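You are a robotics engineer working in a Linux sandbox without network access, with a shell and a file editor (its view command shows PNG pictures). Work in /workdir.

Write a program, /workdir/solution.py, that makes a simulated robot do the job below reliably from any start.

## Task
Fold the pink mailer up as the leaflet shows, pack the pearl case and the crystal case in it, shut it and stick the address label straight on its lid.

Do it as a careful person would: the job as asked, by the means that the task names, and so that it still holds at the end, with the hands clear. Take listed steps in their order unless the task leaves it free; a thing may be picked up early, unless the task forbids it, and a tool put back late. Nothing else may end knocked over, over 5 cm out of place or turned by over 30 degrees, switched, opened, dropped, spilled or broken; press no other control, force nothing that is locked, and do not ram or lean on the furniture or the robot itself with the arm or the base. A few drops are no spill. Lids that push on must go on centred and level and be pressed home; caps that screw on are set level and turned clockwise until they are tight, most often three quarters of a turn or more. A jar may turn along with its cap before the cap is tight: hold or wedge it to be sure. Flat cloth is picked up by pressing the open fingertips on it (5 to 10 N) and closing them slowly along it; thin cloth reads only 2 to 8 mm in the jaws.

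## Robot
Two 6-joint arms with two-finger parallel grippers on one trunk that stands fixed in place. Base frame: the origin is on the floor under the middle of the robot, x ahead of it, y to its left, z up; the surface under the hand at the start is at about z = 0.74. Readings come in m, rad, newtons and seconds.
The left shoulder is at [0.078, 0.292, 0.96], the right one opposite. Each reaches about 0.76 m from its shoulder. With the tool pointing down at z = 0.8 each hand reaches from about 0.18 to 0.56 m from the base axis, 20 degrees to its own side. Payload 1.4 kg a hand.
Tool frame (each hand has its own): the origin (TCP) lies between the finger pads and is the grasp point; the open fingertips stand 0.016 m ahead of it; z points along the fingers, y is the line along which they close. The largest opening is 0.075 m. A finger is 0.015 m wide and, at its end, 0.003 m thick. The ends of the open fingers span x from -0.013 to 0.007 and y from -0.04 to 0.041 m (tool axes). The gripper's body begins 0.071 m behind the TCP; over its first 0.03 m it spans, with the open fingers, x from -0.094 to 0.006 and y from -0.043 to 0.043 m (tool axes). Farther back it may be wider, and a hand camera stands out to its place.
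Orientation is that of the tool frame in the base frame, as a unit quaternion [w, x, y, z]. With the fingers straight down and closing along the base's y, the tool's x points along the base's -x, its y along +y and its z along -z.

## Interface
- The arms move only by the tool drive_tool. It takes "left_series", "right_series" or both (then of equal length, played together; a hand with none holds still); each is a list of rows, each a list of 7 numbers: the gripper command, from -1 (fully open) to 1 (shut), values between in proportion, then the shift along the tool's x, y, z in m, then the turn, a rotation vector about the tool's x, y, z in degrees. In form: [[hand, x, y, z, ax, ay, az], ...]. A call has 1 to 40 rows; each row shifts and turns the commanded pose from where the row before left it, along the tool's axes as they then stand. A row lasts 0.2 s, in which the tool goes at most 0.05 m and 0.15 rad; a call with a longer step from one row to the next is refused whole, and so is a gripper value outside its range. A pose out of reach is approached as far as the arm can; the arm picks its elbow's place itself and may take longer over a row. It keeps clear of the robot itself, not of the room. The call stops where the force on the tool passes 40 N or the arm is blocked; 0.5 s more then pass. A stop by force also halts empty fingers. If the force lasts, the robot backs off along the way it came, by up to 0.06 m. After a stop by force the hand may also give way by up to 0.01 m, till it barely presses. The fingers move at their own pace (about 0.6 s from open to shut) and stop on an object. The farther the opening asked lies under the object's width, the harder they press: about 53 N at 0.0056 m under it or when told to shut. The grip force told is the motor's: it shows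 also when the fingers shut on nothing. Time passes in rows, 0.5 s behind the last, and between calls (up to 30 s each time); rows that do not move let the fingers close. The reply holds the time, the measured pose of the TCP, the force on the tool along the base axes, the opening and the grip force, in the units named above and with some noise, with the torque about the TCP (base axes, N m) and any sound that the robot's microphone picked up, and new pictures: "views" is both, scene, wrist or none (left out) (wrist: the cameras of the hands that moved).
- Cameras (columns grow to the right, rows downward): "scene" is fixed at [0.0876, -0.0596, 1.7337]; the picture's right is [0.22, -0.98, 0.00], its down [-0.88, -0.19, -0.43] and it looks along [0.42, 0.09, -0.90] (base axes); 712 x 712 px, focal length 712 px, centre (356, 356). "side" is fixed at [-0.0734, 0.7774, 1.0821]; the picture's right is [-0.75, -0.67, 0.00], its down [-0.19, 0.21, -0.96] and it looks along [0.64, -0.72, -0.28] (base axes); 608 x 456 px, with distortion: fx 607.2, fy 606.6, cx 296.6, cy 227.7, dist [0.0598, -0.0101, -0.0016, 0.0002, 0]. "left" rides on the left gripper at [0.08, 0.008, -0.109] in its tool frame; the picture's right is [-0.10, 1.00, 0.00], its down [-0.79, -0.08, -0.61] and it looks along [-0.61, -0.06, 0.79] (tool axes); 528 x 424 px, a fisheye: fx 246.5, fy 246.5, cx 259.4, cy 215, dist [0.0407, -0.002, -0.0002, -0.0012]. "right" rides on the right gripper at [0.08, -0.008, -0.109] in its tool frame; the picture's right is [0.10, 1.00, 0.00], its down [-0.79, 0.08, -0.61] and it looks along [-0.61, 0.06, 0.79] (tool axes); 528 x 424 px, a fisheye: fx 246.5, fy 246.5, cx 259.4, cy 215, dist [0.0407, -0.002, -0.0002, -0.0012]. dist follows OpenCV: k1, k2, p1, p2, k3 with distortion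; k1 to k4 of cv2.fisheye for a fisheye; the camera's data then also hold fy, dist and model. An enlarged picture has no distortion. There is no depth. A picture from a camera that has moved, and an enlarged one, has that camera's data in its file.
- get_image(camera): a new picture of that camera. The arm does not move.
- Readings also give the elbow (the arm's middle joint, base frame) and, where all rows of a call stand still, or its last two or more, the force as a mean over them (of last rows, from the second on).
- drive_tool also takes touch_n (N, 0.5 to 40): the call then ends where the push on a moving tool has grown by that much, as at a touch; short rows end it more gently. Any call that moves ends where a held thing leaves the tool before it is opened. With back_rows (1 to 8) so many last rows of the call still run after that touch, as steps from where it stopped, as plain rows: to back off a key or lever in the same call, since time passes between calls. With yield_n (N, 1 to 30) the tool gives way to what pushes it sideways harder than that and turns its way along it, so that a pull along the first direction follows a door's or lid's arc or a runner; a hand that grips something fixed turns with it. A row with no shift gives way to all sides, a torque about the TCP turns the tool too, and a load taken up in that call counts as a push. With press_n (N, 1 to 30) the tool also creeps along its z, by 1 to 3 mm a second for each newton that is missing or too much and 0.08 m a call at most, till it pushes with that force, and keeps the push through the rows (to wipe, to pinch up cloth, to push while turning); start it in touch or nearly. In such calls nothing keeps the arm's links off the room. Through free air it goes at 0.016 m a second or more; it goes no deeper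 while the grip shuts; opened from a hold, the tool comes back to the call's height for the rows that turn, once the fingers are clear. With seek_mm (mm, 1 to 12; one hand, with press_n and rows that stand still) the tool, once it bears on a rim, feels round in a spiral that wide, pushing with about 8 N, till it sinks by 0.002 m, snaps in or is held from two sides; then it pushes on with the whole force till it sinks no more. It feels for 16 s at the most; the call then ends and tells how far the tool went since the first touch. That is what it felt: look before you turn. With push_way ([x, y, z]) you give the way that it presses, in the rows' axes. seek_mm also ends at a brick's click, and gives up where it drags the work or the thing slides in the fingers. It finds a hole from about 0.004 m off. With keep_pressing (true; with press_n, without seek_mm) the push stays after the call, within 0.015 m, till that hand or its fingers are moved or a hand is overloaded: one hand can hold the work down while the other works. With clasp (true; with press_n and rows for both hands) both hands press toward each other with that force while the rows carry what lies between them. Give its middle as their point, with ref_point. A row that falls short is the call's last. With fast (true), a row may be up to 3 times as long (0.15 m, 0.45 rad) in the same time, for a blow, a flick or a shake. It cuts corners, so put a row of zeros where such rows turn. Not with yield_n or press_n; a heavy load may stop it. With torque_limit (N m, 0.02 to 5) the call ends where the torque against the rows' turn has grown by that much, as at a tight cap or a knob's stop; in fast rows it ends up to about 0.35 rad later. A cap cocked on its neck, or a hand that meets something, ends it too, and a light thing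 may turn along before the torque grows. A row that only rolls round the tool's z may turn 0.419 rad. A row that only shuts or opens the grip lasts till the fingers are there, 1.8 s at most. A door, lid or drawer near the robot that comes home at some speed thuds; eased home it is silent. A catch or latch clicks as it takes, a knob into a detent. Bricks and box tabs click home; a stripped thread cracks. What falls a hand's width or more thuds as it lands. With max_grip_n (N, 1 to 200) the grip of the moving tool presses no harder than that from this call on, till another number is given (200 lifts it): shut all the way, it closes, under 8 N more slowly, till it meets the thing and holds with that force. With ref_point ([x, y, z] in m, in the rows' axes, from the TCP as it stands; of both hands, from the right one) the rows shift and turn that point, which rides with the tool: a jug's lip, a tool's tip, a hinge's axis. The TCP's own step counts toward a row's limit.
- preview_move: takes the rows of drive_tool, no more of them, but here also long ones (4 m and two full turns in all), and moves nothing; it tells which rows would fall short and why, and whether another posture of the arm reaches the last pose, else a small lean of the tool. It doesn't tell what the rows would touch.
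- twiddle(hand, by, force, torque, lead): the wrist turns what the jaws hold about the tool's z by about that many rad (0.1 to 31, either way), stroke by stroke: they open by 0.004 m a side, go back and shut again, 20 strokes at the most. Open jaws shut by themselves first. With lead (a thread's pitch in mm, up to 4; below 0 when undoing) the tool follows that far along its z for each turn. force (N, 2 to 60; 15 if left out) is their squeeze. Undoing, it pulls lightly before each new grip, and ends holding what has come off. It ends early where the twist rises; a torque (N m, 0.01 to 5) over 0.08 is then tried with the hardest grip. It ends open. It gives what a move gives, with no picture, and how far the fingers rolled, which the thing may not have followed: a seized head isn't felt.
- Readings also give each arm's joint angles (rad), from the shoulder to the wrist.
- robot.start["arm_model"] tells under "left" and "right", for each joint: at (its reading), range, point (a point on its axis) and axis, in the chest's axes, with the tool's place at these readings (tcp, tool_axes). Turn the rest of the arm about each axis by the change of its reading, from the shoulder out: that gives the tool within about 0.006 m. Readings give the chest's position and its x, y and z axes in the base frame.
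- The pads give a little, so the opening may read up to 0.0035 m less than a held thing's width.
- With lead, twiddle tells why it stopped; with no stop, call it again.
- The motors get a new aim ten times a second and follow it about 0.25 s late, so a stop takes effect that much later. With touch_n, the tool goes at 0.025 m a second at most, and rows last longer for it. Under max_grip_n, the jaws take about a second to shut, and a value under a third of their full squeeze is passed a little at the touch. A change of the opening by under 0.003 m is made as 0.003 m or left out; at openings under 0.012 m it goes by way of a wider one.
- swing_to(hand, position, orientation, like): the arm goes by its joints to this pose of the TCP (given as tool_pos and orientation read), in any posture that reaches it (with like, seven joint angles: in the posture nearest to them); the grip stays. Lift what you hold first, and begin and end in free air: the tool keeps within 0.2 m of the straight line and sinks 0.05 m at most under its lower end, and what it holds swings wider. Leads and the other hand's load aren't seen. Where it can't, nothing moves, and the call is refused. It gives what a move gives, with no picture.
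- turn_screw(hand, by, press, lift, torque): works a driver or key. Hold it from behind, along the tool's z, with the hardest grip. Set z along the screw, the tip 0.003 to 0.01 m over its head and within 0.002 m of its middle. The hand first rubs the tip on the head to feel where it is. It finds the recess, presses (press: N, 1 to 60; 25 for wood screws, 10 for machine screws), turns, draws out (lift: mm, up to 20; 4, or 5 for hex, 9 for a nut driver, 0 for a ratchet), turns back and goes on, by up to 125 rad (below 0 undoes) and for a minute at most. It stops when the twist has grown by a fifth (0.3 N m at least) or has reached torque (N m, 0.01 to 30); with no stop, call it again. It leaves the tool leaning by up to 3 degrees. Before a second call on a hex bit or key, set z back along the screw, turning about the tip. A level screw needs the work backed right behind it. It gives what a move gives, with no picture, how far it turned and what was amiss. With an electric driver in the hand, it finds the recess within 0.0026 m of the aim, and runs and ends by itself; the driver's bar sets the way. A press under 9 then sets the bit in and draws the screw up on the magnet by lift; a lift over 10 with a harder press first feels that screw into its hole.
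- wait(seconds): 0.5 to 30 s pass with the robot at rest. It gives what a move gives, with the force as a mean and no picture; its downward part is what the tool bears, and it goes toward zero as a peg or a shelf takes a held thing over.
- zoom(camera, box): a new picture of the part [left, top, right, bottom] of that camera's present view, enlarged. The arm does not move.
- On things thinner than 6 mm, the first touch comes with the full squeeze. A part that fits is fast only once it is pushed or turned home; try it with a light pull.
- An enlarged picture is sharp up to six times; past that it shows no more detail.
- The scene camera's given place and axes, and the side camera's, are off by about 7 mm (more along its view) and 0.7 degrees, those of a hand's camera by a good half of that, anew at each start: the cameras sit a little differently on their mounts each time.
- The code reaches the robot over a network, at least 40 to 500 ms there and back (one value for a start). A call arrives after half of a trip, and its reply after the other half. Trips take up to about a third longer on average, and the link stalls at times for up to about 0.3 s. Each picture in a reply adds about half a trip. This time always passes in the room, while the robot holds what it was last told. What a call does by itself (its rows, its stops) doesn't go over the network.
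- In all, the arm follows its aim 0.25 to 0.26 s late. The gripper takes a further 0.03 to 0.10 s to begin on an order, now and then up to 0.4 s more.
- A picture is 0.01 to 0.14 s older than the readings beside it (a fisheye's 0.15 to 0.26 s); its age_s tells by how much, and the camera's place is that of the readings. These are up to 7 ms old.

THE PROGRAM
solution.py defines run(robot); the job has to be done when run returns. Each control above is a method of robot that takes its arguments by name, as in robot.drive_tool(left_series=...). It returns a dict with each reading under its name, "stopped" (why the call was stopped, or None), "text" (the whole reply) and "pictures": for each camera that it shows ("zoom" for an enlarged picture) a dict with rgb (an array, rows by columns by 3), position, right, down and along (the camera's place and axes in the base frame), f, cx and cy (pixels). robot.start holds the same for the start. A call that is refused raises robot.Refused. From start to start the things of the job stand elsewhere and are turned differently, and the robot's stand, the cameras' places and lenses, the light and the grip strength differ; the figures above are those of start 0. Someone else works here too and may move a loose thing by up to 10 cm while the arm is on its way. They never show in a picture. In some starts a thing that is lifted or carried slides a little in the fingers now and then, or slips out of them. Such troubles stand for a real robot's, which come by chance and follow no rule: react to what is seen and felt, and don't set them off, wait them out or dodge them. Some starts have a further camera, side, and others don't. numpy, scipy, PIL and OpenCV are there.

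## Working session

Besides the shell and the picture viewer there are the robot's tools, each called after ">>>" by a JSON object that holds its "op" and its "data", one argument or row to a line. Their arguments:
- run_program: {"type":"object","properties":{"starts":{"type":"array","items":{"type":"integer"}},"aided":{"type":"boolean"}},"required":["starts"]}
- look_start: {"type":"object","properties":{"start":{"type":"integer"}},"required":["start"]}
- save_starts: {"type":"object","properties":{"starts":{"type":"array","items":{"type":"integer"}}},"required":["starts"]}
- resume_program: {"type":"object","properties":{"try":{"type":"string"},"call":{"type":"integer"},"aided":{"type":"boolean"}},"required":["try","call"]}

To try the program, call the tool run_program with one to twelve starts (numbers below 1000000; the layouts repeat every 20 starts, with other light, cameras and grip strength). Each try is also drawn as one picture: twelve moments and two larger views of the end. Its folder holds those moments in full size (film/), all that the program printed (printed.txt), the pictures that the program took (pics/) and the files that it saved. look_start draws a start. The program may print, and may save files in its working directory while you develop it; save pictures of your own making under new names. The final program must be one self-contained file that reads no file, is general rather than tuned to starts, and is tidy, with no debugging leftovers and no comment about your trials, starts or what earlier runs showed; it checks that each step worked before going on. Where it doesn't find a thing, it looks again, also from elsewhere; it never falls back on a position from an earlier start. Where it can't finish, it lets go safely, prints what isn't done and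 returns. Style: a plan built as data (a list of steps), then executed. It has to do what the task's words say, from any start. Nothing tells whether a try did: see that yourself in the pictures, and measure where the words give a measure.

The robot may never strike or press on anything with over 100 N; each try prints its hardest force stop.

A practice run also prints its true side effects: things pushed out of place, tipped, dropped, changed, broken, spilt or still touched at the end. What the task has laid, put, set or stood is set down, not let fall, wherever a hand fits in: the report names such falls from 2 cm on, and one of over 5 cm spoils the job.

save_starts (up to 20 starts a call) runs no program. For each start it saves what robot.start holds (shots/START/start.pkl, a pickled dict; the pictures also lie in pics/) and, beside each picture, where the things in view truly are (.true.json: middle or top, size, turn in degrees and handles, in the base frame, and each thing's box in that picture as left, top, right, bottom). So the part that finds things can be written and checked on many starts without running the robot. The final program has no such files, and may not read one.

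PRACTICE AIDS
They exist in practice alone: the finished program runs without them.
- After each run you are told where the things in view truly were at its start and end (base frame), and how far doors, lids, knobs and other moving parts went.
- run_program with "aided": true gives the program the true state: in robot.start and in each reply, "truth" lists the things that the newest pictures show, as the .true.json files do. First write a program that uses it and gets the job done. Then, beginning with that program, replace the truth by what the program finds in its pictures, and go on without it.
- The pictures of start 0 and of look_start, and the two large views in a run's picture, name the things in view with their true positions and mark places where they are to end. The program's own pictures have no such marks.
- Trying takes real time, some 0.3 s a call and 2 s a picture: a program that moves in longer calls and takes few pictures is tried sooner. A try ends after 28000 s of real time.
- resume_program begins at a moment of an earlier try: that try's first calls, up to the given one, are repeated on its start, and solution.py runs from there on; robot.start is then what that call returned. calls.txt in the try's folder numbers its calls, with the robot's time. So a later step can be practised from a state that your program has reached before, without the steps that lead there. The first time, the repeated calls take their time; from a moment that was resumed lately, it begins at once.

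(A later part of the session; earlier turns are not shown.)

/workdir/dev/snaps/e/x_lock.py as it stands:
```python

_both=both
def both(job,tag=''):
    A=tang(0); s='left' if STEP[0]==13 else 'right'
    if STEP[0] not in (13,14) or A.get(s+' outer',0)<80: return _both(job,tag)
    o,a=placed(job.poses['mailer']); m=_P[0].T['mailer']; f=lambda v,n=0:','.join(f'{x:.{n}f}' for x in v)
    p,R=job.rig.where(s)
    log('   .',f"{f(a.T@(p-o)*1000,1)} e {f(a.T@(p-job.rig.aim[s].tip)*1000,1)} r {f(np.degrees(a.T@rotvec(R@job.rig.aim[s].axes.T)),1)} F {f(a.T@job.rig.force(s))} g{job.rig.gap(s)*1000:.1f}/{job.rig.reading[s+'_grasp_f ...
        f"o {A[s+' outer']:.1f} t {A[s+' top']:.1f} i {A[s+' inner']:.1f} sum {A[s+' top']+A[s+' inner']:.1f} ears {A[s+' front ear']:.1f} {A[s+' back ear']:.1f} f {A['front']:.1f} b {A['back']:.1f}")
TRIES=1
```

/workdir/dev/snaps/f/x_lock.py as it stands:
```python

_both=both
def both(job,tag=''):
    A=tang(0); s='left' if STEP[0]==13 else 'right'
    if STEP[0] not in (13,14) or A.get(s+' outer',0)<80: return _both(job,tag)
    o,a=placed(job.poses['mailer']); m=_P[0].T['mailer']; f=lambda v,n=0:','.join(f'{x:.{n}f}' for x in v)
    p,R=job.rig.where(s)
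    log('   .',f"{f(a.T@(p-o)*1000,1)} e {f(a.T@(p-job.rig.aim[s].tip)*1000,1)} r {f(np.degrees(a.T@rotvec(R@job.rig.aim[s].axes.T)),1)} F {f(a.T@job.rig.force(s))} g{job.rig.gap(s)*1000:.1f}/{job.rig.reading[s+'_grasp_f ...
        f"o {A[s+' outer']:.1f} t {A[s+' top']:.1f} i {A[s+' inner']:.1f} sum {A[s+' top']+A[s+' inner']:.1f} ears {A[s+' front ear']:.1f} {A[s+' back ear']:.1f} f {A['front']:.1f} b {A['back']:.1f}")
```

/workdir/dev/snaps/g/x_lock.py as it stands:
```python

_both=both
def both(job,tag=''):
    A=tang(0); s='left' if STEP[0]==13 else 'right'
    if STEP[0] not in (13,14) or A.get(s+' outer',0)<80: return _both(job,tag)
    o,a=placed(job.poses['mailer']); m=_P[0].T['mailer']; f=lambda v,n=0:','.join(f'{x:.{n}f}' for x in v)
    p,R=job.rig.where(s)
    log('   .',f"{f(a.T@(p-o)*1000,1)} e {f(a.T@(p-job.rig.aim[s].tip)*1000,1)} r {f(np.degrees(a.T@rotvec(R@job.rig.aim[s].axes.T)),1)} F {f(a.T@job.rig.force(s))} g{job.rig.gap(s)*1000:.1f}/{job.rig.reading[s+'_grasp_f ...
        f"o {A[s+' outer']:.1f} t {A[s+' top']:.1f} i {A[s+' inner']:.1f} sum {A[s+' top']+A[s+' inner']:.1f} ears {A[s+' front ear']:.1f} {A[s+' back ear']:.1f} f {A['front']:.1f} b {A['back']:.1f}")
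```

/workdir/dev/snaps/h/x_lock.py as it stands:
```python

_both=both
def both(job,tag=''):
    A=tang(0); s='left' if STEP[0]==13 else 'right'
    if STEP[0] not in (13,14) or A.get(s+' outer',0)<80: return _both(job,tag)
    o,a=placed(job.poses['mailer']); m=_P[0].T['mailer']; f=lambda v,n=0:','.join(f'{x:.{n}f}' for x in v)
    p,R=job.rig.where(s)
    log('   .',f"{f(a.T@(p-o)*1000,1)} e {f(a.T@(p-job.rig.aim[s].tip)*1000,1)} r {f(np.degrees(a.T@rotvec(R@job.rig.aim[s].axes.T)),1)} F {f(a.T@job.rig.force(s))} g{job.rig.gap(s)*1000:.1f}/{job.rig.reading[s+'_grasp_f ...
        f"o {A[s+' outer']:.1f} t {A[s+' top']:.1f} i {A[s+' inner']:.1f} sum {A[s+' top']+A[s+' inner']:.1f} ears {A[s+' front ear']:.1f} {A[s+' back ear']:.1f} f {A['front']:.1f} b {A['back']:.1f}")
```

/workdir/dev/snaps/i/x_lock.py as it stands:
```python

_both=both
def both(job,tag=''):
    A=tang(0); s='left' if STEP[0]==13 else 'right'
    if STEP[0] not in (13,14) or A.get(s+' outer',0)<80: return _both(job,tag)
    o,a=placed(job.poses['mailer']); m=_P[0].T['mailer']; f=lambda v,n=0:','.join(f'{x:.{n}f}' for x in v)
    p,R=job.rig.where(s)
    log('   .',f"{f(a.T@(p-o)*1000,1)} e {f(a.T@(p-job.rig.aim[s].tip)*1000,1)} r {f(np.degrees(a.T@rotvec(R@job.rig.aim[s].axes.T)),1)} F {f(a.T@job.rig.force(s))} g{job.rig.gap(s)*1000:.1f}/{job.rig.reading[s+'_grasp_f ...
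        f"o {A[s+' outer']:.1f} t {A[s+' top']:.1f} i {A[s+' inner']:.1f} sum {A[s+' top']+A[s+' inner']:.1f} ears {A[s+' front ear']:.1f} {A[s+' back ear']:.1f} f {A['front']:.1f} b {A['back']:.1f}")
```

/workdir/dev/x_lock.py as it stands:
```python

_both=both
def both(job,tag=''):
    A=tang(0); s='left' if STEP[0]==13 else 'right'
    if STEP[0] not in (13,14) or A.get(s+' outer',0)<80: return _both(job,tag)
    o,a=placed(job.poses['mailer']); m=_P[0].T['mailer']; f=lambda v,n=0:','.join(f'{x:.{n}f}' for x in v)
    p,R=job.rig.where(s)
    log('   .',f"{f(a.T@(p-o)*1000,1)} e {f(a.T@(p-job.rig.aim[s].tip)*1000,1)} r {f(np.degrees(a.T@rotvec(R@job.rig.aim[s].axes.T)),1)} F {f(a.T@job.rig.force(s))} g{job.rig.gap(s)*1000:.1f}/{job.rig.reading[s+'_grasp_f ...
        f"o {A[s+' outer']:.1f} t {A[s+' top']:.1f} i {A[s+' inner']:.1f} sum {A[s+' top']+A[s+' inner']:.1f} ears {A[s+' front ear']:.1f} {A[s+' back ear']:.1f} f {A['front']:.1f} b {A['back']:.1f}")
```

```bash
cd /workdir/dev; ./snap j; ./bld x_lock.py
```

```text
built 132972
```

>>> {"op": "run_program", "data": {
  "starts": [90,91,92,93,94,95,96,97,98,99],
  "aided": true
}}

```text
start 90: the program ran to its end; ended at 1496 s after 801 calls; force stops 0; side effects: none; picture: runs/124_start90/film.png
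truly, at the start (base frame, m): pink mailer middle [0.218, -0.041, 0.741], turned -108.0 degrees; pearl case middle [0.41, 0.276, 0.748], turned -79.0 degrees; pink mailer inside top [0.222, -0.042, 0.742], turned -108.0 degrees; crystal case middle [0.423, 0.144, 0.748], turned 33.0 degrees; address label middle [0.294, -0.4, 0.815], turned -73.0 degrees; pink mailer back wall middle [0.294, -0.065, 0.741], turned to -0.0 degrees (shut 90.0, open 0.0); pink mailer left outer wall middle [0.254, 0.073, 0.741], turned to -0.0 degrees (shut 90.0, open 0.0); pink mailer left wall top middle [0.264, 0.102, 0.741], turned to 0.0 degrees (shut 90.0, open 0.0); pink mailer right back ear middle [0.258, -0.171, 0.741], turned to 0.0 degrees (shut 90.0, open 0.0); pink mailer left inner wall middle [0.273, 0.13, 0.741], turned to 0.0 degrees (shut 90.0, open 0.0); pink mailer right outer wall middle [0.181, -0.155, 0.741], turned to -0.0 degrees (shut 90.0, open 0.0); pink mailer left back ear middle [0.326, 0.042, 0.741], turned to 0.0 degrees (shut 90.0, open 0.0); pink mailer left front ear middle [0.178, 0.09, 0.741], turned to -0.0 degrees (shut 90.0, open 0.0); pink mailer right wall top middle [0.172, -0.183, 0.741], turned to 0.0 degrees (shut 90.0, open 0.0); pink mailer lid middle [0.368, -0.089, 0.741], turned to -0.0 degrees (shut 90.0, open 0.0); pink mailer right lid wing middle [0.338, -0.187, 0.741], turned to 0.0 degrees (shut 90.0, open 0.0)
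truly, at the end (base frame, m): pink mailer middle [0.344, 0.007, 0.741], turned -88.0 degrees; pink mailer inside top [0.348, 0.007, 0.742], turned -88.0 degrees; address label middle [0.346, -0.014, 0.795], turned -88.0 degrees; pink mailer left wall top middle [0.342, 0.096, 0.796], turned to 94.4 degrees (shut 90.0, open 0.0); label feeder middle [0.335, -0.388, 0.777], turned -73.0 degrees; pink mailer right wall top middle [0.347, -0.082, 0.796], turned to 82.1 degrees (shut 90.0, open 0.0); pink mailer left outer wall middle [0.341, 0.099, 0.769], turned to 89.5 degrees (shut 90.0, open 0.0); pink mailer left front ear middle [0.312, 0.095, 0.767], turned to 89.5 degrees (shut 90.0, open 0.0); pink mailer left lid wing middle [0.342, 0.089, 0.774], turned to 91.2 degrees (shut 90.0, open 0.0); pink mailer left inner wall middle [0.342, 0.093, 0.769], turned to 84.8 degrees (shut 90.0, open 0.0); pink mailer right outer wall middle [0.347, -0.085, 0.769], turned to 89.5 degrees (shut 90.0, open 0.0); pink mailer right lid wing middle [0.347, -0.076, 0.774], turned to 88.9 degrees (shut 90.0, open 0.0); pink mailer right inner wall middle [0.347, -0.079, 0.77], turned to 97.1 degrees (shut 90.0, open 0.0); pink mailer right front ear middle [0.318, -0.083, 0.767], turned to 89.5 degrees (shut 90.0, open 0.0); pink mailer lid middle [0.345, 0.007, 0.794], turned to 91.3 degrees (shut 90.0, open 0.0); pink mailer front wall middle [0.292, 0.005, 0.768], turned to 89.2 degrees (shut 90.0, open 0.0)
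truly, parts that move: pink mailer back wall turns from 90 (shut) to 0 (open) degrees: -0 at the start, -0.1 to 91.4 on the way, 91.2 at the end; pink mailer left outer wall turns from 90 (shut) to 0 (open) degrees: -0 at the start, -0.2 to 90.5 on the way, 89.5 at the end; pink mailer left wall top turns from 90 (shut) to 0 (open) degrees: 0 at the start, -2 to 96.1 on the way, 94.4 at the end; pink mailer right back ear turns from 90 (shut) to 0 (open) degrees: 0 at the start, 0 to 157 on the way, 89.5 at the end; pink mailer left inner wall turns from 90 (shut) to 0 (open) degrees: 0 at the start, 0 to 136.5 on the way, 84.8 at the end; pink mailer right outer wall turns from 90 (shut) to 0 (open) degrees: -0 at the start, -0.2 to 90.5 on the way, 89.5 at the end; pink mailer left back ear turns from 90 (shut) to 0 (open) degrees: 0 at the start, 0 to 157.8 on the way, 89.5 at the end; pink mailer left front ear turns from 90 (shut) to 0 (open) degrees: -0 at the start, -20.1 to 159.1 on the way, 89.5 at the end

start 91: the program ran to its end; ended at 1439 s after 724 calls; force stops 0; side effects: none; picture: runs/124_start91/film.png
truly, at the start (base frame, m): pink mailer middle [0.295, 0.009, 0.741], turned -109.0 degrees; pearl case middle [0.511, 0.131, 0.748], turned 86.0 degrees; pink mailer inside top [0.299, 0.008, 0.742], turned -109.0 degrees; crystal case middle [0.341, 0.292, 0.748], turned -116.0 degrees; address label middle [0.338, -0.295, 0.815], turned -78.0 degrees; pink mailer right back ear middle [0.333, -0.122, 0.741], turned to 0.0 degrees (shut 90.0, open 0.0); pink mailer right outer wall middle [0.257, -0.104, 0.741], turned to -0.0 degrees (shut 90.0, open 0.0); pink mailer right wall top middle [0.247, -0.132, 0.741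], turned to 0.0 degrees (shut 90.0, open 0.0); pink mailer right inner wall middle [0.238, -0.16, 0.741], turned to 0.0 degrees (shut 90.0, open 0.0); pink mailer right lid wing middle [0.413, -0.139, 0.741], turned to 0.0 degrees (shut 90.0, open 0.0); pink mailer back wall middle [0.371, -0.016, 0.741], turned to -0.0 degrees (shut 90.0, open 0.0); pink mailer right front ear middle [0.185, -0.072, 0.741], turned to -0.0 degrees (shut 90.0, open 0.0); pink mailer lid middle [0.445, -0.042, 0.741], turned to -0.0 degrees (shut 90.0, open 0.0); label feeder middle [0.381, -0.286, 0.777], turned -78.0 degrees; pink mailer left front ear middle [0.258, 0.14, 0.741], turned to -0.0 degrees (shut 90.0, open 0.0); pink mailer front wall middle [0.22, 0.035, 0.741], turned to 0.0 degrees (shut 90.0, open 0.0)
truly, at the end (base frame, m): pink mailer middle [0.336, 0.01, 0.741], turned -93.0 degrees; pink mailer inside top [0.34, 0.01, 0.742], turned -93.0 degrees; address label middle [0.333, -0.011, 0.795], turned -93.0 degrees; label feeder middle [0.381, -0.286, 0.777], turned -78.0 degrees; pink mailer left wall top middle [0.34, 0.1, 0.796], turned to 86.8 degrees (shut 90.0, open 0.0); pink mailer right wall top middle [0.331, -0.079, 0.796], turned to 82.9 degrees (shut 90.0, open 0.0); pink mailer left outer wall middle [0.34, 0.102, 0.769], turned to 89.5 degrees (shut 90.0, open 0.0); pink mailer left front ear middle [0.31, 0.101, 0.767], turned to 89.5 degrees (shut 90.0, open 0.0); pink mailer left lid wing middle [0.34, 0.092, 0.774], turned to 89.6 degrees (shut 90.0, open 0.0); pink mailer left inner wall middle [0.34, 0.096, 0.769], turned to 92.4 degrees (shut 90.0, open 0.0); pink mailer right outer wall middle [0.331, -0.082, 0.769], turned to 89.5 degrees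 (shut 90.0, open 0.0); pink mailer right inner wall middle [0.332, -0.076, 0.77], turned to 96.3 degrees (shut 90.0, open 0.0); pink mailer right lid wing middle [0.332, -0.072, 0.774], turned to 90.2 degrees (shut 90.0, open 0.0); pink mailer lid middle [0.336, 0.01, 0.794], turned to 91.2 degrees (shut 90.0, open 0.0); pink mailer front wall middle [0.283, 0.013, 0.768], turned to 89.2 degrees (shut 90.0, open 0.0); pink mailer tuck flap middle [0.286, 0.013, 0.767], turned to 88.4 degrees (shut 90.0, open 0.0)
truly, parts that move: pink mailer right back ear turns from 90 (shut) to 0 (open) degrees: 0 at the start, 0 to 157.6 on the way, 89.5 at the end; pink mailer right outer wall turns from 90 (shut) to 0 (open) degrees: -0 at the start, -0.2 to 90.5 on the way, 89.5 at the end; pink mailer right wall top turns from 90 (shut) to 0 (open) degrees: 0 at the start, -2.3 to 84.9 on the way, 82.9 at the end; pink mailer right inner wall turns from 90 (shut) to 0 (open) degrees: 0 at the start, 0 to 136.7 on the way, 96.3 at the end; pink mailer right lid wing turns from 90 (shut) to 0 (open) degrees: 0 at the start, 0 to 152.5 on the way, 90.2 at the end; pink mailer back wall turns from 90 (shut) to 0 (open) degrees: -0 at the start, -0.1 to 91.4 on the way, 91.3 at the end; pink mailer right front ear turns from 90 (shut) to 0 (open) degrees: -0 at the start, -21.1 to 159.1 on the way, 89.5 at the end; pink mailer lid turns from 90 (shut) to 0 (open) degrees: -0 at the start, -26.7 to 91.5 on the way, 91.2 at the end

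start 92: the program ran to its end; ended at 1683 s after 822 calls; force stops 0; side effects: none; picture: runs/124_start92/film.png
truly, at the start (base frame, m): pink mailer middle [0.276, -0.058, 0.741], turned -56.0 degrees; pearl case middle [0.292, 0.278, 0.748], turned 12.0 degrees; pink mailer inside top [0.279, -0.055, 0.742], turned -56.0 degrees; crystal case middle [0.473, 0.263, 0.748], turned -92.0 degrees; address label middle [0.37, -0.357, 0.815], turned -61.0 degrees; pink mailer left lid wing middle [0.349, 0.116, 0.741], turned to 0.0 degrees (shut 90.0, open 0.0); pink mailer left back ear middle [0.277, 0.079, 0.741], turned to 0.0 degrees (shut 90.0, open 0.0); pink mailer left wall top middle [0.191, 0.066, 0.741], turned to 0.0 degrees (shut 90.0, open 0.0); pink mailer left outer wall middle [0.208, 0.041, 0.741], turned to -0.0 degrees (shut 90.0, open 0.0); pink mailer left inner wall middle [0.175, 0.091, 0.741], turned to 0.0 degrees (shut 90.0, open 0.0); pink mailer lid middle [0.406, 0.031, 0.741], turned to -0.0 degrees (shut 90.0, open 0.0); pink mailer back wall middle [0.341, -0.013, 0.741], turned to -0.0 degrees (shut 90.0, open 0.0); pink mailer front wall middle [0.21, -0.102, 0.741], turned to 0.0 degrees (shut 90.0, open 0.0); pink mailer tuck flap middle [0.468, 0.073, 0.741], turned to -0.0 degrees (shut 90.0, open 0.0); pink mailer right front ear middle [0.274, -0.194, 0.741], turned to -0.0 degrees (shut 90.0, open 0.0); pink mailer right outer wall middle [0.343, -0.156, 0.741], turned to -0.0 degrees (shut 90.0, open 0.0)
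truly, at the end (base frame, m): pink mailer middle [0.345, 0.003, 0.741], turned -86.0 degrees; pink mailer inside top [0.349, 0.003, 0.742], turned -86.0 degrees; address label middle [0.344, -0.021, 0.795], turned -86.0 degrees; label feeder middle [0.408, -0.336, 0.777], turned -61.0 degrees; pink mailer left wall top middle [0.338, 0.092, 0.796], turned to 82.6 degrees (shut 90.0, open 0.0); pink mailer right wall top middle [0.351, -0.086, 0.796], turned to 81.9 degrees (shut 90.0, open 0.0); pink mailer left outer wall middle [0.338, 0.095, 0.769], turned to 89.5 degrees (shut 90.0, open 0.0); pink mailer left lid wing middle [0.339, 0.085, 0.774], turned to 89.9 degrees (shut 90.0, open 0.0); pink mailer left inner wall middle [0.338, 0.089, 0.77], turned to 96.6 degrees (shut 90.0, open 0.0); pink mailer left front ear middle [0.308, 0.09, 0.767], turned to 89.5 degrees (shut 90.0, open 0.0); pink mailer right outer wall middle [0.351, -0.089, 0.769], turned to 89.5 degrees (shut 90.0, open 0.0); pink mailer right lid wing middle [0.351, -0.079, 0.774], turned to 89.6 degrees (shut 90.0, open 0.0); pink mailer right inner wall middle [0.351, -0.083, 0.77], turned to 97.2 degrees (shut 90.0, open 0.0); pink mailer right front ear middle [0.321, -0.088, 0.767], turned to 89.5 degrees (shut 90.0, open 0.0); pink mailer lid middle [0.345, 0.003, 0.794], turned to 91.3 degrees (shut 90.0, open 0.0); pink mailer front wall middle [0.292, -0.001, 0.768], turned to 89.3 degrees (shut 90.0, open 0.0)
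truly, parts that move: pink mailer left lid wing turns from 90 (shut) to 0 (open) degrees: 0 at the start, 0 to 152 on the way, 89.9 at the end; pink mailer left back ear turns from 90 (shut) to 0 (open) degrees: 0 at the start, 0 to 159.8 on the way, 90 at the end; pink mailer left wall top turns from 90 (shut) to 0 (open) degrees: 0 at the start, -1.2 to 83.9 on the way, 82.6 at the end; pink mailer left outer wall turns from 90 (shut) to 0 (open) degrees: -0 at the start, -0.2 to 90.6 on the way, 89.5 at the end; pink mailer left inner wall turns from 90 (shut) to 0 (open) degrees: 0 at the start, 0 to 138.5 on the way, 96.6 at the end; pink mailer lid turns from 90 (shut) to 0 (open) degrees: -0 at the start, -21.2 to 91.5 on the way, 91.3 at the end; pink mailer back wall turns from 90 (shut) to 0 (open) degrees: -0 at the start, -0.1 to 91.4 on the way, 91.1 at the end; pink mailer front wall turns from 90 (shut) to 0 (open) degrees: 0 at the start, 0 to 143.8 on the way, 89.3 at the end

start 93: the program ran to its end; ended at 1426 s after 694 calls; force stops 0; side effects: none; picture: runs/124_start93/film.png
truly, at the start (base frame, m): pink mailer middle [0.392, -0.028, 0.741], turned -103.0 degrees; pearl case middle [0.549, 0.177, 0.748], turned 98.0 degrees; pink mailer inside top [0.396, -0.029, 0.742], turned -103.0 degrees; crystal case middle [0.468, 0.246, 0.748], turned 27.0 degrees; address label middle [0.549, -0.457, 0.815], turned -71.0 degrees; pink mailer right wall top middle [0.359, -0.174, 0.741], turned to 0.0 degrees (shut 90.0, open 0.0); pink mailer right outer wall middle [0.366, -0.145, 0.741], turned to -0.0 degrees (shut 90.0, open 0.0); pink mailer right inner wall middle [0.353, -0.203, 0.741], turned to 0.0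 degrees (shut 90.0, open 0.0); pink mailer right front ear middle [0.291, -0.12, 0.741], turned to -0.0 degrees (shut 90.0, open 0.0); pink mailer right back ear middle [0.444, -0.154, 0.741], turned to 0.0 degrees (shut 90.0, open 0.0); pink mailer front wall middle [0.315, -0.011, 0.741], turned to 0.0 degrees (shut 90.0, open 0.0); pink mailer back wall middle [0.47, -0.046, 0.741], turned to -0.0 degrees (shut 90.0, open 0.0); pink mailer right lid wing middle [0.524, -0.163, 0.741], turned to 0.0 degrees (shut 90.0, open 0.0); pink mailer lid middle [0.546, -0.063, 0.741], turned to -0.0 degrees (shut 90.0, open 0.0); pink mailer left outer wall middle [0.419, 0.089, 0.741], turned to -0.0 degrees (shut 90.0, open 0.0); pink mailer left front ear middle [0.341, 0.098, 0.741], turned to -0.0 degrees (shut 90.0, open 0.0)
truly, at the end (base frame, m): pink mailer middle [0.372, -0.003, 0.741], turned -79.0 degrees; pink mailer inside top [0.376, -0.002, 0.742], turned -79.0 degrees; address label middle [0.38, -0.027, 0.795], turned -79.0 degrees; pink mailer right wall top middle [0.389, -0.091, 0.796], turned to 82.1 degrees (shut 90.0, open 0.0); pink mailer left wall top middle [0.354, 0.085, 0.796], turned to 84.6 degrees (shut 90.0, open 0.0); pink mailer right outer wall middle [0.39, -0.093, 0.769], turned to 89.5 degrees (shut 90.0, open 0.0); pink mailer right front ear middle [0.36, -0.096, 0.767], turned to 89.5 degrees (shut 90.0, open 0.0); pink mailer right lid wing middle [0.388, -0.083, 0.774], turned to 90.4 degrees (shut 90.0, open 0.0); pink mailer right inner wall middle [0.389, -0.087, 0.77], turned to 97.1 degrees (shut 90.0, open 0.0); pink mailer left outer wall middle [0.354, 0.088, 0.769], turned to 89.5 degrees (shut 90.0, open 0.0);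 pink mailer left lid wing middle [0.356, 0.078, 0.774], turned to 89.0 degrees (shut 90.0, open 0.0); pink mailer left inner wall middle [0.355, 0.082, 0.77], turned to 94.6 degrees (shut 90.0, open 0.0); pink mailer left front ear middle [0.325, 0.079, 0.767], turned to 89.7 degrees (shut 90.0, open 0.0); pink mailer lid middle [0.372, -0.003, 0.794], turned to 91.2 degrees (shut 90.0, open 0.0); pink mailer front wall middle [0.32, -0.013, 0.768], turned to 89.2 degrees (shut 90.0, open 0.0); pink mailer tuck flap middle [0.323, -0.013, 0.767], turned to 88.3 degrees (shut 90.0, open 0.0)
truly, parts that move: pink mailer right wall top turns from 90 (shut) to 0 (open) degrees: 0 at the start, -1.9 to 84.1 on the way, 82.1 at the end; pink mailer right outer wall turns from 90 (shut) to 0 (open) degrees: -0 at the start, -0.2 to 90.5 on the way, 89.5 at the end; pink mailer right inner wall turns from 90 (shut) to 0 (open) degrees: 0 at the start, 0 to 133.6 on the way, 97.1 at the end; pink mailer right front ear turns from 90 (shut) to 0 (open) degrees: -0 at the start, -17.6 to 160.1 on the way, 89.5 at the end; pink mailer right back ear turns from 90 (shut) to 0 (open) degrees: 0 at the start, 0 to 157.2 on the way, 89.5 at the end; pink mailer front wall turns from 90 (shut) to 0 (open) degrees: 0 at the start, 0 to 143.8 on the way, 89.2 at the end; pink mailer back wall turns from 90 (shut) to 0 (open) degrees: -0 at the start, -0.1 to 91.4 on the way, 91.2 at the end; pink mailer right lid wing turns from 90 (shut) to 0 (open) degrees: 0 at the start, 0 to 152.8 on the way, 90.4 at the end

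start 94: the program ran to its end; ended at 1244 s after 634 calls; force stops 0; side effects: none; picture: runs/124_start94/film.png
truly, at the start (base frame, m): pink mailer middle [0.403, 0.001, 0.741], turned -108.0 degrees; pearl case middle [0.424, 0.353, 0.748], turned 36.0 degrees; pink mailer inside top [0.407, -0.001, 0.742], turned -108.0 degrees; crystal case middle [0.66, 0.213, 0.748], turned 15.0 degrees; address label middle [0.436, -0.363, 0.815], turned -103.0 degrees; pink mailer left front ear middle [0.364, 0.131, 0.741], turned to -0.0 degrees (shut 90.0, open 0.0); pink mailer left wall top middle [0.45, 0.142, 0.741], turned to 0.0 degrees (shut 90.0, open 0.0); pink mailer left outer wall middle [0.441, 0.114, 0.741], turned to -0.0 degrees (shut 90.0, open 0.0); pink mailer left inner wall middle [0.459, 0.171, 0.741], turned to 0.0 degrees (shut 90.0, open 0.0); pink mailer right front ear middle [0.294, -0.081, 0.741], turned to -0.0 degrees (shut 90.0, open 0.0); pink mailer right wall top middle [0.356, -0.141, 0.741], turned to 0.0 degrees (shut 90.0, open 0.0); pink mailer right outer wall middle [0.365, -0.113, 0.741], turned to -0.0 degrees (shut 90.0, open 0.0); pink mailer right inner wall middle [0.347, -0.17, 0.741], turned to 0.0 degrees (shut 90.0, open 0.0); pink mailer front wall middle [0.328, 0.025, 0.741], turned to 0.0 degrees (shut 90.0, open 0.0); pink mailer right back ear middle [0.442, -0.13, 0.741], turned to 0.0 degrees (shut 90.0, open 0.0); pink mailer left back ear middle [0.512, 0.082, 0.741], turned to 0.0 degrees (shut 90.0, open 0.0)
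truly, at the end (base frame, m): pink mailer middle [0.366, -0.005, 0.741], turned -88.0 degrees; pink mailer inside top [0.37, -0.005, 0.742], turned -88.0 degrees; address label middle [0.368, -0.025, 0.795], turned -88.0 degrees; pink mailer right wall top middle [0.369, -0.095, 0.796], turned to 84.3 degrees (shut 90.0, open 0.0); pink mailer left wall top middle [0.362, 0.084, 0.796], turned to 85.8 degrees (shut 90.0, open 0.0); label feeder middle [0.478, -0.373, 0.777], turned -103.0 degrees; pink mailer right outer wall middle [0.369, -0.097, 0.769], turned to 89.5 degrees (shut 90.0, open 0.0); pink mailer left outer wall middle [0.362, 0.087, 0.769], turned to 89.5 degrees (shut 90.0, open 0.0); pink mailer left front ear middle [0.333, 0.083, 0.767], turned to 89.4 degrees (shut 90.0, open 0.0); pink mailer right inner wall middle [0.369, -0.091, 0.77], turned to 94.9 degrees (shut 90.0, open 0.0); pink mailer right lid wing middle [0.369, -0.087, 0.774], turned to 91.3 degrees (shut 90.0, open 0.0); pink mailer left lid wing middle [0.363, 0.077, 0.774], turned to 89.7 degrees (shut 90.0, open 0.0); pink mailer left inner wall middle [0.363, 0.081, 0.769], turned to 93.4 degrees (shut 90.0, open 0.0); pink mailer right front ear middle [0.339, -0.096, 0.767], turned to 89.5 degrees (shut 90.0, open 0.0); pink mailer lid middle [0.366, -0.005, 0.794], turned to 91.4 degrees (shut 90.0, open 0.0); pink mailer back wall middle [0.417, -0.003, 0.769], turned to 91.1 degrees (shut 90.0, open 0.0)
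truly, parts that move: pink mailer left front ear turns from 90 (shut) to 0 (open) degrees: -0 at the start, -22.1 to 157.7 on the way, 89.4 at the end; pink mailer left wall top turns from 90 (shut) to 0 (open) degrees: 0 at the start, 0 to 87.2 on the way, 85.8 at the end; pink mailer left outer wall turns from 90 (shut) to 0 (open) degrees: -0 at the start, -0.2 to 90.6 on the way, 89.5 at the end; pink mailer left inner wall turns from 90 (shut) to 0 (open) degrees: 0 at the start, 0 to 131.9 on the way, 93.4 at the end; pink mailer right front ear turns from 90 (shut) to 0 (open) degrees: -0 at the start, -22.1 to 160.2 on the way, 89.5 at the end; pink mailer right wall top turns from 90 (shut) to 0 (open) degrees: 0 at the start, -2.1 to 86.1 on the way, 84.3 at the end; pink mailer right outer wall turns from 90 (shut) to 0 (open) degrees: -0 at the start, -0.2 to 90.6 on the way, 89.5 at the end; pink mailer right inner wall turns from 90 (shut) to 0 (open) degrees: 0 at the start, 0 to 138.5 on the way, 94.9 at the end

start 95: the program ran to its end; ended at 1181 s after 628 calls; force stops 0; side effects: none; picture: runs/124_start95/film.png
truly, at the start (base frame, m): pink mailer middle [0.354, 0.019, 0.741], turned -81.0 degrees; pearl case middle [0.572, 0.284, 0.748], turned 77.0 degrees; pink mailer inside top [0.358, 0.019, 0.742], turned -81.0 degrees; crystal case middle [0.456, 0.288, 0.748], turned 117.0 degrees; address label middle [0.562, -0.215, 0.815], turned -54.0 degrees; pink mailer right inner wall middle [0.382, -0.158, 0.741], turned to 0.0 degrees (shut 90.0, open 0.0); pink mailer right wall top middle [0.377, -0.129, 0.741], turned to 0.0 degrees (shut 90.0, open 0.0); label feeder middle [0.596, -0.189, 0.777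], turned -54.0 degrees; pink mailer left inner wall middle [0.327, 0.196, 0.741], turned to 0.0 degrees (shut 90.0, open 0.0); pink mailer right outer wall middle [0.372, -0.1, 0.741], turned to -0.0 degrees (shut 90.0, open 0.0); pink mailer right front ear middle [0.294, -0.104, 0.741], turned to -0.0 degrees (shut 90.0, open 0.0)
truly, at the end (base frame, m): pink mailer middle [0.32, 0.003, 0.741], turned -88.0 degrees; pink mailer inside top [0.324, 0.003, 0.742], turned -88.0 degrees; address label middle [0.322, -0.016, 0.795], turned -89.0 degrees; pink mailer left wall top middle [0.318, 0.093, 0.796], turned to 93.6 degrees (shut 90.0, open 0.0); pink mailer right wall top middle [0.323, -0.086, 0.796], turned to 83.1 degrees (shut 90.0, open 0.0); pink mailer left outer wall middle [0.318, 0.095, 0.769], turned to 89.5 degrees (shut 90.0, open 0.0); pink mailer left lid wing middle [0.318, 0.085, 0.774], turned to 90.1 degrees (shut 90.0, open 0.0); pink mailer left inner wall middle [0.318, 0.089, 0.769], turned to 85.7 degrees (shut 90.0, open 0.0); pink mailer left back ear middle [0.347, 0.093, 0.766], turned to 89.5 degrees (shut 90.0, open 0.0); pink mailer left front ear middle [0.288, 0.092, 0.767], turned to 89.5 degrees (shut 90.0, open 0.0); pink mailer right back ear middle [0.351, -0.085, 0.766], turned to 89.5 degrees (shut 90.0, open 0.0); pink mailer right outer wall middle [0.323, -0.089, 0.769], turned to 89.5 degrees (shut 90.0, open 0.0); pink mailer right lid wing middle [0.322, -0.079, 0.774], turned to 89.3 degrees (shut 90.0, open 0.0); pink mailer right inner wall middle [0.322, -0.083, 0.77], turned to 96.1 degrees (shut 90.0, open 0.0); label feeder middle [0.596, -0.189, 0.777], turned -54.0 degrees; pink mailer lid middle [0.32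, 0.003, 0.794], turned to 91.2 degrees (shut 90.0, open 0.0)
truly, parts that move: pink mailer right inner wall turns from 90 (shut) to 0 (open) degrees: 0 at the start, 0 to 137.3 on the way, 96.1 at the end; pink mailer right wall top turns from 90 (shut) to 0 (open) degrees: 0 at the start, -1.4 to 85.1 on the way, 83.1 at the end; pink mailer left inner wall turns from 90 (shut) to 0 (open) degrees: 0 at the start, 0 to 136.5 on the way, 85.7 at the end; pink mailer right outer wall turns from 90 (shut) to 0 (open) degrees: -0 at the start, -0.1 to 90.6 on the way, 89.5 at the end; pink mailer right front ear turns from 90 (shut) to 0 (open) degrees: -0 at the start, -17 to 164.4 on the way, 89.5 at the end; pink mailer left wall top turns from 90 (shut) to 0 (open) degrees: 0 at the start, -1.2 to 94.9 on the way, 93.6 at the end; pink mailer left outer wall turns from 90 (shut) to 0 (open) degrees: -0 at the start, -0.2 to 90.6 on the way, 89.5 at the end; pink mailer left back ear turns from 90 (shut) to 0 (open) degrees: 0 at the start, 0 to 159.1 on the way, 89.5 at the end

start 96: the program ran to its end; ended at 1377 s after 660 calls; force stops 1, the hardest at 40 N; side effects: none; picture: runs/124_start96/film.png
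truly, at the start (base frame, m): pink mailer middle [0.376, 0.03, 0.741], turned -75.0 degrees; pearl case middle [0.38, 0.303, 0.748], turned -36.0 degrees; pink mailer inside top [0.379, 0.031, 0.742], turned -75.0 degrees; crystal case middle [0.601, 0.286, 0.748], turned -39.0 degrees; address label middle [0.444, -0.391, 0.815], turned -112.0 degrees; pink mailer left wall top middle [0.337, 0.174, 0.741], turned to 0.0 degrees (shut 90.0, open 0.0); pink mailer left inner wall middle [0.329, 0.203, 0.741], turned to 0.0 degrees (shut 90.0, open 0.0); pink mailer left outer wall middle [0.345, 0.145, 0.741], turned to -0.0 degrees (shut 90.0, open 0.0); pink mailer left back ear middle [0.422, 0.158, 0.741], turned to 0.0 degrees (shut 90.0, open 0.0); pink mailer left front ear middle [0.271, 0.118, 0.741], turned to -0.0 degrees (shut 90.0, open 0.0); pink mailer left lid wing middle [0.502, 0.17, 0.741], turned to 0.0 degrees (shut 90.0, open 0.0); pink mailer back wall middle [0.453, 0.051, 0.741], turned to -0.0 degrees (shut 90.0, open 0.0); pink mailer front wall middle [0.299, 0.009, 0.741], turned to 0.0 degrees (shut 90.0, open 0.0); pink mailer right front ear middle [0.329, -0.098, 0.741], turned to -0.0 degrees (shut 90.0, open 0.0); pink mailer lid middle [0.528, 0.071, 0.741], turned to -0.0 degrees (shut 90.0, open 0.0); pink mailer right outer wall middle [0.407, -0.085, 0.741], turned to -0.0 degrees (shut 90.0, open 0.0)
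truly, at the end (base frame, m): pink mailer middle [0.372, 0.025, 0.741], turned -85.0 degrees; pink mailer inside top [0.376, 0.025, 0.742], turned -85.0 degrees; address label middle [0.374, 0.008, 0.795], turned -86.0 degrees; pink mailer left wall top middle [0.365, 0.114, 0.796], turned to 83.1 degrees (shut 90.0, open 0.0); pink mailer right wall top middle [0.379, -0.064, 0.796], turned to 84.1 degrees (shut 90.0, open 0.0); pink mailer left outer wall middle [0.365, 0.117, 0.769], turned to 89.5 degrees (shut 90.0, open 0.0); pink mailer right outer wall middle [0.379, -0.067, 0.769], turned to 89.5 degrees (shut 90.0, open 0.0); pink mailer left front ear middle [0.335, 0.112, 0.767], turned to 89.5 degrees (shut 90.0, open 0.0); pink mailer left inner wall middle [0.365, 0.111, 0.77], turned to 96.1 degrees (shut 90.0, open 0.0); pink mailer right lid wing middle [0.378, -0.057, 0.774], turned to 89.4 degrees (shut 90.0, open 0.0); pink mailer left lid wing middle [0.365, 0.107, 0.774], turned to 91.0 degrees (shut 90.0, open 0.0); pink mailer right inner wall middle [0.379, -0.061, 0.77], turned to 95.1 degrees (shut 90.0, open 0.0); pink mailer right front ear middle [0.349, -0.066, 0.767], turned to 89.5 degrees (shut 90.0, open 0.0); label feeder middle [0.484, -0.407, 0.777], turned -112.0 degrees; pink mailer lid middle [0.372, 0.025, 0.794], turned to 91.2 degrees (shut 90.0, open 0.0); pink mailer front wall middle [0.319, 0.021, 0.768], turned to 89.2 degrees (shut 90.0, open 0.0)
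truly, parts that move: pink mailer left wall top turns from 90 (shut) to 0 (open) degrees: 0 at the start, -3.7 to 84.4 on the way, 83.1 at the end; pink mailer left inner wall turns from 90 (shut) to 0 (open) degrees: 0 at the start, 0 to 138 on the way, 96.1 at the end; pink mailer left outer wall turns from 90 (shut) to 0 (open) degrees: -0 at the start, -0.1 to 90.5 on the way, 89.5 at the end; pink mailer left back ear turns from 90 (shut) to 0 (open) degrees: 0 at the start, 0 to 153.8 on the way, 90.1 at the end; pink mailer left front ear turns from 90 (shut) to 0 (open) degrees: -0 at the start, -17.2 to 159.8 on the way, 89.5 at the end; pink mailer left lid wing turns from 90 (shut) to 0 (open) degrees: 0 at the start, 0 to 153.4 on the way, 91 at the end; pink mailer back wall turns from 90 (shut) to 0 (open) degrees: -0 at the start, -0.4 to 91.4 on the way, 91.2 at the end; pink mailer front wall turns from 90 (shut) to 0 (open) degrees: 0 at the start, 0 to 143.7 on the way, 89.2 at the end

start 97: the program ran to its end; ended at 2306 s after 1381 calls; force stops 0; side effects: none; picture: runs/124_start97/film.png
truly, at the start (base frame, m): pink mailer middle [0.264, -0.122, 0.741], turned -91.0 degrees; pearl case middle [0.214, 0.246, 0.748], turned 99.0 degrees; pink mailer inside top [0.268, -0.122, 0.742], turned -91.0 degrees; crystal case middle [0.357, 0.294, 0.748], turned 142.0 degrees; address label middle [0.384, -0.335, 0.815], turned -86.0 degrees; pink mailer left inner wall middle [0.266, 0.057, 0.741], turned to 0.0 degrees (shut 90.0, open 0.0); pink mailer left wall top middle [0.265, 0.027, 0.741], turned to 0.0 degrees (shut 90.0, open 0.0); pink mailer right back ear middle [0.341, -0.235, 0.741], turned to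 0.0 degrees (shut 90.0, open 0.0); pink mailer left outer wall middle [0.265, -0.003, 0.741], turned to -0.0 degrees (shut 90.0, open 0.0); pink mailer back wall middle [0.343, -0.123, 0.741], turned to -0.0 degrees (shut 90.0, open 0.0); pink mailer right lid wing middle [0.422, -0.226, 0.741], turned to 0.0 degrees (shut 90.0, open 0.0); pink mailer lid middle [0.421, -0.124, 0.741], turned to -0.0 degrees (shut 90.0, open 0.0); pink mailer left back ear middle [0.343, -0.011, 0.741], turned to 0.0 degrees (shut 90.0, open 0.0); pink mailer left front ear middle [0.187, -0.009, 0.741], turned to -0.0 degrees (shut 90.0, open 0.0); pink mailer right outer wall middle [0.263, -0.242, 0.741], turned to -0.0 degrees (shut 90.0, open 0.0); label feeder middle [0.426, -0.332, 0.777], turned -86.0 degrees
truly, at the end (base frame, m): pink mailer middle [0.317, 0.027, 0.741], turned -126.0 degrees; pearl case middle [0.256, 0.352, 0.748], turned 102.0 degrees; pink mailer inside top [0.32, 0.025, 0.743], turned -126.0 degrees; crystal case middle [0.425, 0.45, 0.748], turned 161.0 degrees; address label middle [0.384, -0.335, 0.815], turned -86.0 degrees; label feeder middle [0.426, -0.332, 0.777], turned -86.0 degrees; pink mailer right lid wing middle [0.386, -0.149, 0.741], turned to 0.6 degrees (shut 90.0, open 0.0); pink mailer left front ear middle [0.321, 0.163, 0.75], turned to 0.1 degrees (shut 90.0, open 0.0); pink mailer right back ear middle [0.329, -0.09, 0.764], turned to 93.3 degrees (shut 90.0, open 0.0); pink mailer left inner wall middle [0.421, 0.171, 0.751], turned to 19.9 degrees (shut 90.0, open 0.0); pink mailer left wall top middle [0.405, 0.149, 0.741], turned to 0.2 degrees (shut 90.0, open 0.0); pink mailer tuck flap middle [0.506, -0.109, 0.741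], turned to 0.5 degrees (shut 90.0, open 0.0); pink mailer lid middle [0.445, -0.065, 0.741], turned to -0.0 degrees (shut 90.0, open 0.0); pink mailer left outer wall middle [0.387, 0.124, 0.741], turned to 0.1 degrees (shut 90.0, open 0.0); pink mailer right inner wall middle [0.213, -0.117, 0.751], turned to 20.1 degrees (shut 90.0, open 0.0); pink mailer back wall middle [0.382, -0.019, 0.741], turned to -0.1 degrees (shut 90.0, open 0.0)
truly, parts that move: pink mailer left inner wall turns from 90 (shut) to 0 (open) degrees: 0 at the start, 0 to 47.1 on the way, 19.9 at the end; pink mailer left wall top turns from 90 (shut) to 0 (open) degrees: 0 at the start, -1.9 to 2.5 on the way, 0.2 at the end; pink mailer right back ear turns from 90 (shut) to 0 (open) degrees: 0 at the start, 0 to 157.8 on the way, 93.3 at the end; pink mailer left outer wall turns from 90 (shut) to 0 (open) degrees: -0 at the start, -0.2 to 0.3 on the way, 0.1 at the end; pink mailer back wall turns from 90 (shut) to 0 (open) degrees: -0 at the start, -0.1 to 0.2 on the way, -0.1 at the end; pink mailer right lid wing turns from 90 (shut) to 0 (open) degrees: 0 at the start, 0 to 0.6 on the way, 0.6 at the end; pink mailer lid turns from 90 (shut) to 0 (open) degrees: -0 at the start, -0 to 0.2 on the way, -0 at the end; pink mailer left back ear turns from 90 (shut) to 0 (open) degrees: 0 at the start, 0 to 157.2 on the way, 93 at the end

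start 98: the program ran to its end; ended at 1873 s after 835 calls; force stops 0; side effects: none; picture: runs/124_start98/film.png
truly, at the start (base frame, m): pink mailer middle [0.31, -0.054, 0.741], turned -102.0 degrees; pearl case middle [0.466, 0.116, 0.748], turned -131.0 degrees; pink mailer inside top [0.314, -0.055, 0.742], turned -102.0 degrees; crystal case middle [0.332, 0.282, 0.748], turned 11.0 degrees; address label middle [0.497, -0.24, 0.815], turned -108.0 degrees; pink mailer left inner wall middle [0.347, 0.121, 0.741], turned to 0.0 degrees (shut 90.0, open 0.0); pink mailer left wall top middle [0.341, 0.092, 0.741], turned to 0.0 degrees (shut 90.0, open 0.0); pink mailer left outer wall middle [0.335, 0.062, 0.741], turned to -0.0 degrees (shut 90.0, open 0.0); pink mailer right outer wall middle [0.285, -0.171, 0.741], turned to -0.0 degrees (shut 90.0, open 0.0); pink mailer back wall middle [0.388, -0.071, 0.741], turned to -0.0 degrees (shut 90.0, open 0.0); pink mailer left front ear middle [0.257, 0.071, 0.741], turned to -0.0 degrees (shut 90.0, open 0.0); pink mailer right back ear middle [0.363, -0.18, 0.741], turned to 0.0 degrees (shut 90.0, open 0.0); pink mailer right wall top middle [0.279, -0.201, 0.741], turned to 0.0 degrees (shut 90.0, open 0.0); pink mailer front wall middle [0.233, -0.038, 0.741], turned to 0.0 degrees (shut 90.0, open 0.0); pink mailer right front ear middle [0.211, -0.148, 0.741], turned to -0.0 degrees (shut 90.0, open 0.0); pink mailer left back ear middle [0.41, 0.039, 0.741], turned to 0.0 degrees (shut 90.0, open 0.0)
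truly, at the end (base frame, m): pink mailer middle [0.381, 0.022, 0.741], turned -88.0 degrees; pink mailer inside top [0.385, 0.022, 0.742], turned -88.0 degrees; address label middle [0.38, 0.004, 0.796], turned -88.0 degrees; label feeder middle [0.538, -0.253, 0.777], turned -108.0 degrees; pink mailer left wall top middle [0.378, 0.112, 0.796], turned to 85.7 degrees (shut 90.0, open 0.0); pink mailer right wall top middle [0.383, -0.067, 0.796], turned to 82.2 degrees (shut 90.0, open 0.0); pink mailer left front ear middle [0.348, 0.11, 0.767], turned to 89.4 degrees (shut 90.0, open 0.0); pink mailer left outer wall middle [0.378, 0.114, 0.769], turned to 89.5 degrees (shut 90.0, open 0.0); pink mailer left lid wing middle [0.378, 0.104, 0.774], turned to 89.6 degrees (shut 90.0, open 0.0); pink mailer left inner wall middle [0.378, 0.108, 0.769], turned to 93.5 degrees (shut 90.0, open 0.0); pink mailer right outer wall middle [0.383, -0.07, 0.769], turned to 89.5 degrees (shut 90.0, open 0.0); pink mailer right inner wall middle [0.383, -0.064, 0.77], turned to 97.0 degrees (shut 90.0, open 0.0); pink mailer right lid wing middle [0.383, -0.06, 0.774], turned to 89.4 degrees (shut 90.0, open 0.0); pink mailer lid middle [0.381, 0.022, 0.794], turned to 91.4 degrees (shut 90.0, open 0.0); pink mailer front wall middle [0.328, 0.02, 0.768], turned to 89.4 degrees (shut 90.0, open 0.0); pink mailer tuck flap middle [0.331, 0.021, 0.767], turned to 88.1 degrees (shut 90.0, open 0.0)
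truly, parts that move: pink mailer left inner wall turns from 90 (shut) to 0 (open) degrees: 0 at the start, -0.1 to 139.7 on the way, 93.5 at the end; pink mailer left wall top turns from 90 (shut) to 0 (open) degrees: 0 at the start, -1.3 to 87 on the way, 85.7 at the end; pink mailer left outer wall turns from 90 (shut) to 0 (open) degrees: -0 at the start, -0.4 to 90.5 on the way, 89.5 at the end; pink mailer right outer wall turns from 90 (shut) to 0 (open) degrees: -0 at the start, -0.2 to 90.6 on the way, 89.5 at the end; pink mailer back wall turns from 90 (shut) to 0 (open) degrees: -0 at the start, -0.5 to 91.4 on the way, 91.1 at the end; pink mailer left front ear turns from 90 (shut) to 0 (open) degrees: -0 at the start, -20 to 157.1 on the way, 89.4 at the end; pink mailer right back ear turns from 90 (shut) to 0 (open) degrees: 0 at the start, 0 to 161.5 on the way, 89.5 at the end; pink mailer right wall top turns from 90 (shut) to 0 (open) degrees: 0 at the start, -0.2 to 84.2 on the way, 82.2 at the end

start 99: the program ran to its end; ended at 1383 s after 698 calls; force stops 0; side effects: none; picture: runs/124_start99/film.png
truly, at the start (base frame, m): pink mailer middle [0.282, 0.052, 0.741], turned -88.0 degrees; pearl case middle [0.351, 0.299, 0.748], turned 116.0 degrees; pink mailer inside top [0.286, 0.052, 0.742], turned -88.0 degrees; crystal case middle [0.533, 0.303, 0.748], turned 60.0 degrees; address label middle [0.447, -0.309, 0.815], turned -88.0 degrees; pink mailer right outer wall middle [0.286, -0.068, 0.741], turned to -0.0 degrees (shut 90.0, open 0.0); pink mailer right wall top middle [0.287, -0.098, 0.741], turned to 0.0 degrees (shut 90.0, open 0.0); pink mailer right front ear middle [0.208, -0.063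, 0.741], turned to -0.0 degrees (shut 90.0, open 0.0); pink mailer right inner wall middle [0.288, -0.128, 0.741], turned to 0.0 degrees (shut 90.0, open 0.0); pink mailer right back ear middle [0.364, -0.058, 0.741], turned to 0.0 degrees (shut 90.0, open 0.0); pink mailer front wall middle [0.203, 0.049, 0.741], turned to -0.0 degrees (shut 90.0, open 0.0); pink mailer back wall middle [0.361, 0.054, 0.741], turned to -0.0 degrees (shut 90.0, open 0.0); pink mailer left outer wall middle [0.278, 0.171, 0.741], turned to -0.0 degrees (shut 90.0, open 0.0); pink mailer right lid wing middle [0.444, -0.045, 0.741], turned to 0.0 degrees (shut 90.0, open 0.0); pink mailer left wall top middle [0.277, 0.201, 0.741], turned to 0.0 degrees (shut 90.0, open 0.0); pink mailer left inner wall middle [0.275, 0.231, 0.741], turned to 0.0 degrees (shut 90.0, open 0.0)
truly, at the end (base frame, m): pink mailer middle [0.321, 0.004, 0.741], turned -90.0 degrees; pink mailer inside top [0.325, 0.004, 0.742], turned -90.0 degrees; address label middle [0.321, -0.015, 0.795], turned -90.0 degrees; label feeder middle [0.49, -0.307, 0.777], turned -88.0 degrees; pink mailer left wall top middle [0.321, 0.093, 0.796], turned to 87.7 degrees (shut 90.0, open 0.0); pink mailer right wall top middle [0.322, -0.086, 0.796], turned to 83.7 degrees (shut 90.0, open 0.0); pink mailer left outer wall middle [0.321, 0.096, 0.769], turned to 89.5 degrees (shut 90.0, open 0.0); pink mailer left lid wing middle [0.321, 0.086, 0.774], turned to 90.3 degrees (shut 90.0, open 0.0); pink mailer left inner wall middle [0.321, 0.09, 0.769], turned to 91.6 degrees (shut 90.0, open 0.0); pink mailer left front ear middle [0.291, 0.093, 0.767], turned to 89.4 degrees (shut 90.0, open 0.0); pink mailer right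 outer wall middle [0.322, -0.089, 0.769], turned to 89.5 degrees (shut 90.0, open 0.0); pink mailer right inner wall middle [0.322, -0.082, 0.77], turned to 95.5 degrees (shut 90.0, open 0.0); pink mailer right lid wing middle [0.322, -0.078, 0.774], turned to 90.8 degrees (shut 90.0, open 0.0); pink mailer lid middle [0.322, 0.004, 0.794], turned to 91.3 degrees (shut 90.0, open 0.0); pink mailer back wall middle [0.373, 0.004, 0.769], turned to 91.2 degrees (shut 90.0, open 0.0); pink mailer front wall middle [0.269, 0.003, 0.768], turned to 89.3 degrees (shut 90.0, open 0.0)
truly, parts that move: pink mailer right outer wall turns from 90 (shut) to 0 (open) degrees: -0 at the start, -0.2 to 90.5 on the way, 89.5 at the end; pink mailer right wall top turns from 90 (shut) to 0 (open) degrees: 0 at the start, -2.6 to 85.6 on the way, 83.7 at the end; pink mailer right front ear turns from 90 (shut) to 0 (open) degrees: -0 at the start, -19.9 to 162.9 on the way, 89.5 at the end; pink mailer right inner wall turns from 90 (shut) to 0 (open) degrees: 0 at the start, 0 to 137.8 on the way, 95.5 at the end; pink mailer right back ear turns from 90 (shut) to 0 (open) degrees: 0 at the start, 0 to 157.2 on the way, 89.5 at the end; pink mailer front wall turns from 90 (shut) to 0 (open) degrees: -0 at the start, -0 to 144.6 on the way, 89.3 at the end; pink mailer back wall turns from 90 (shut) to 0 (open) degrees: -0 at the start, -0.1 to 91.4 on the way, 91.2 at the end; pink mailer left outer wall turns from 90 (shut) to 0 (open) degrees: -0 at the start, -0.1 to 90.6 on the way, 89.5 at the end
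```

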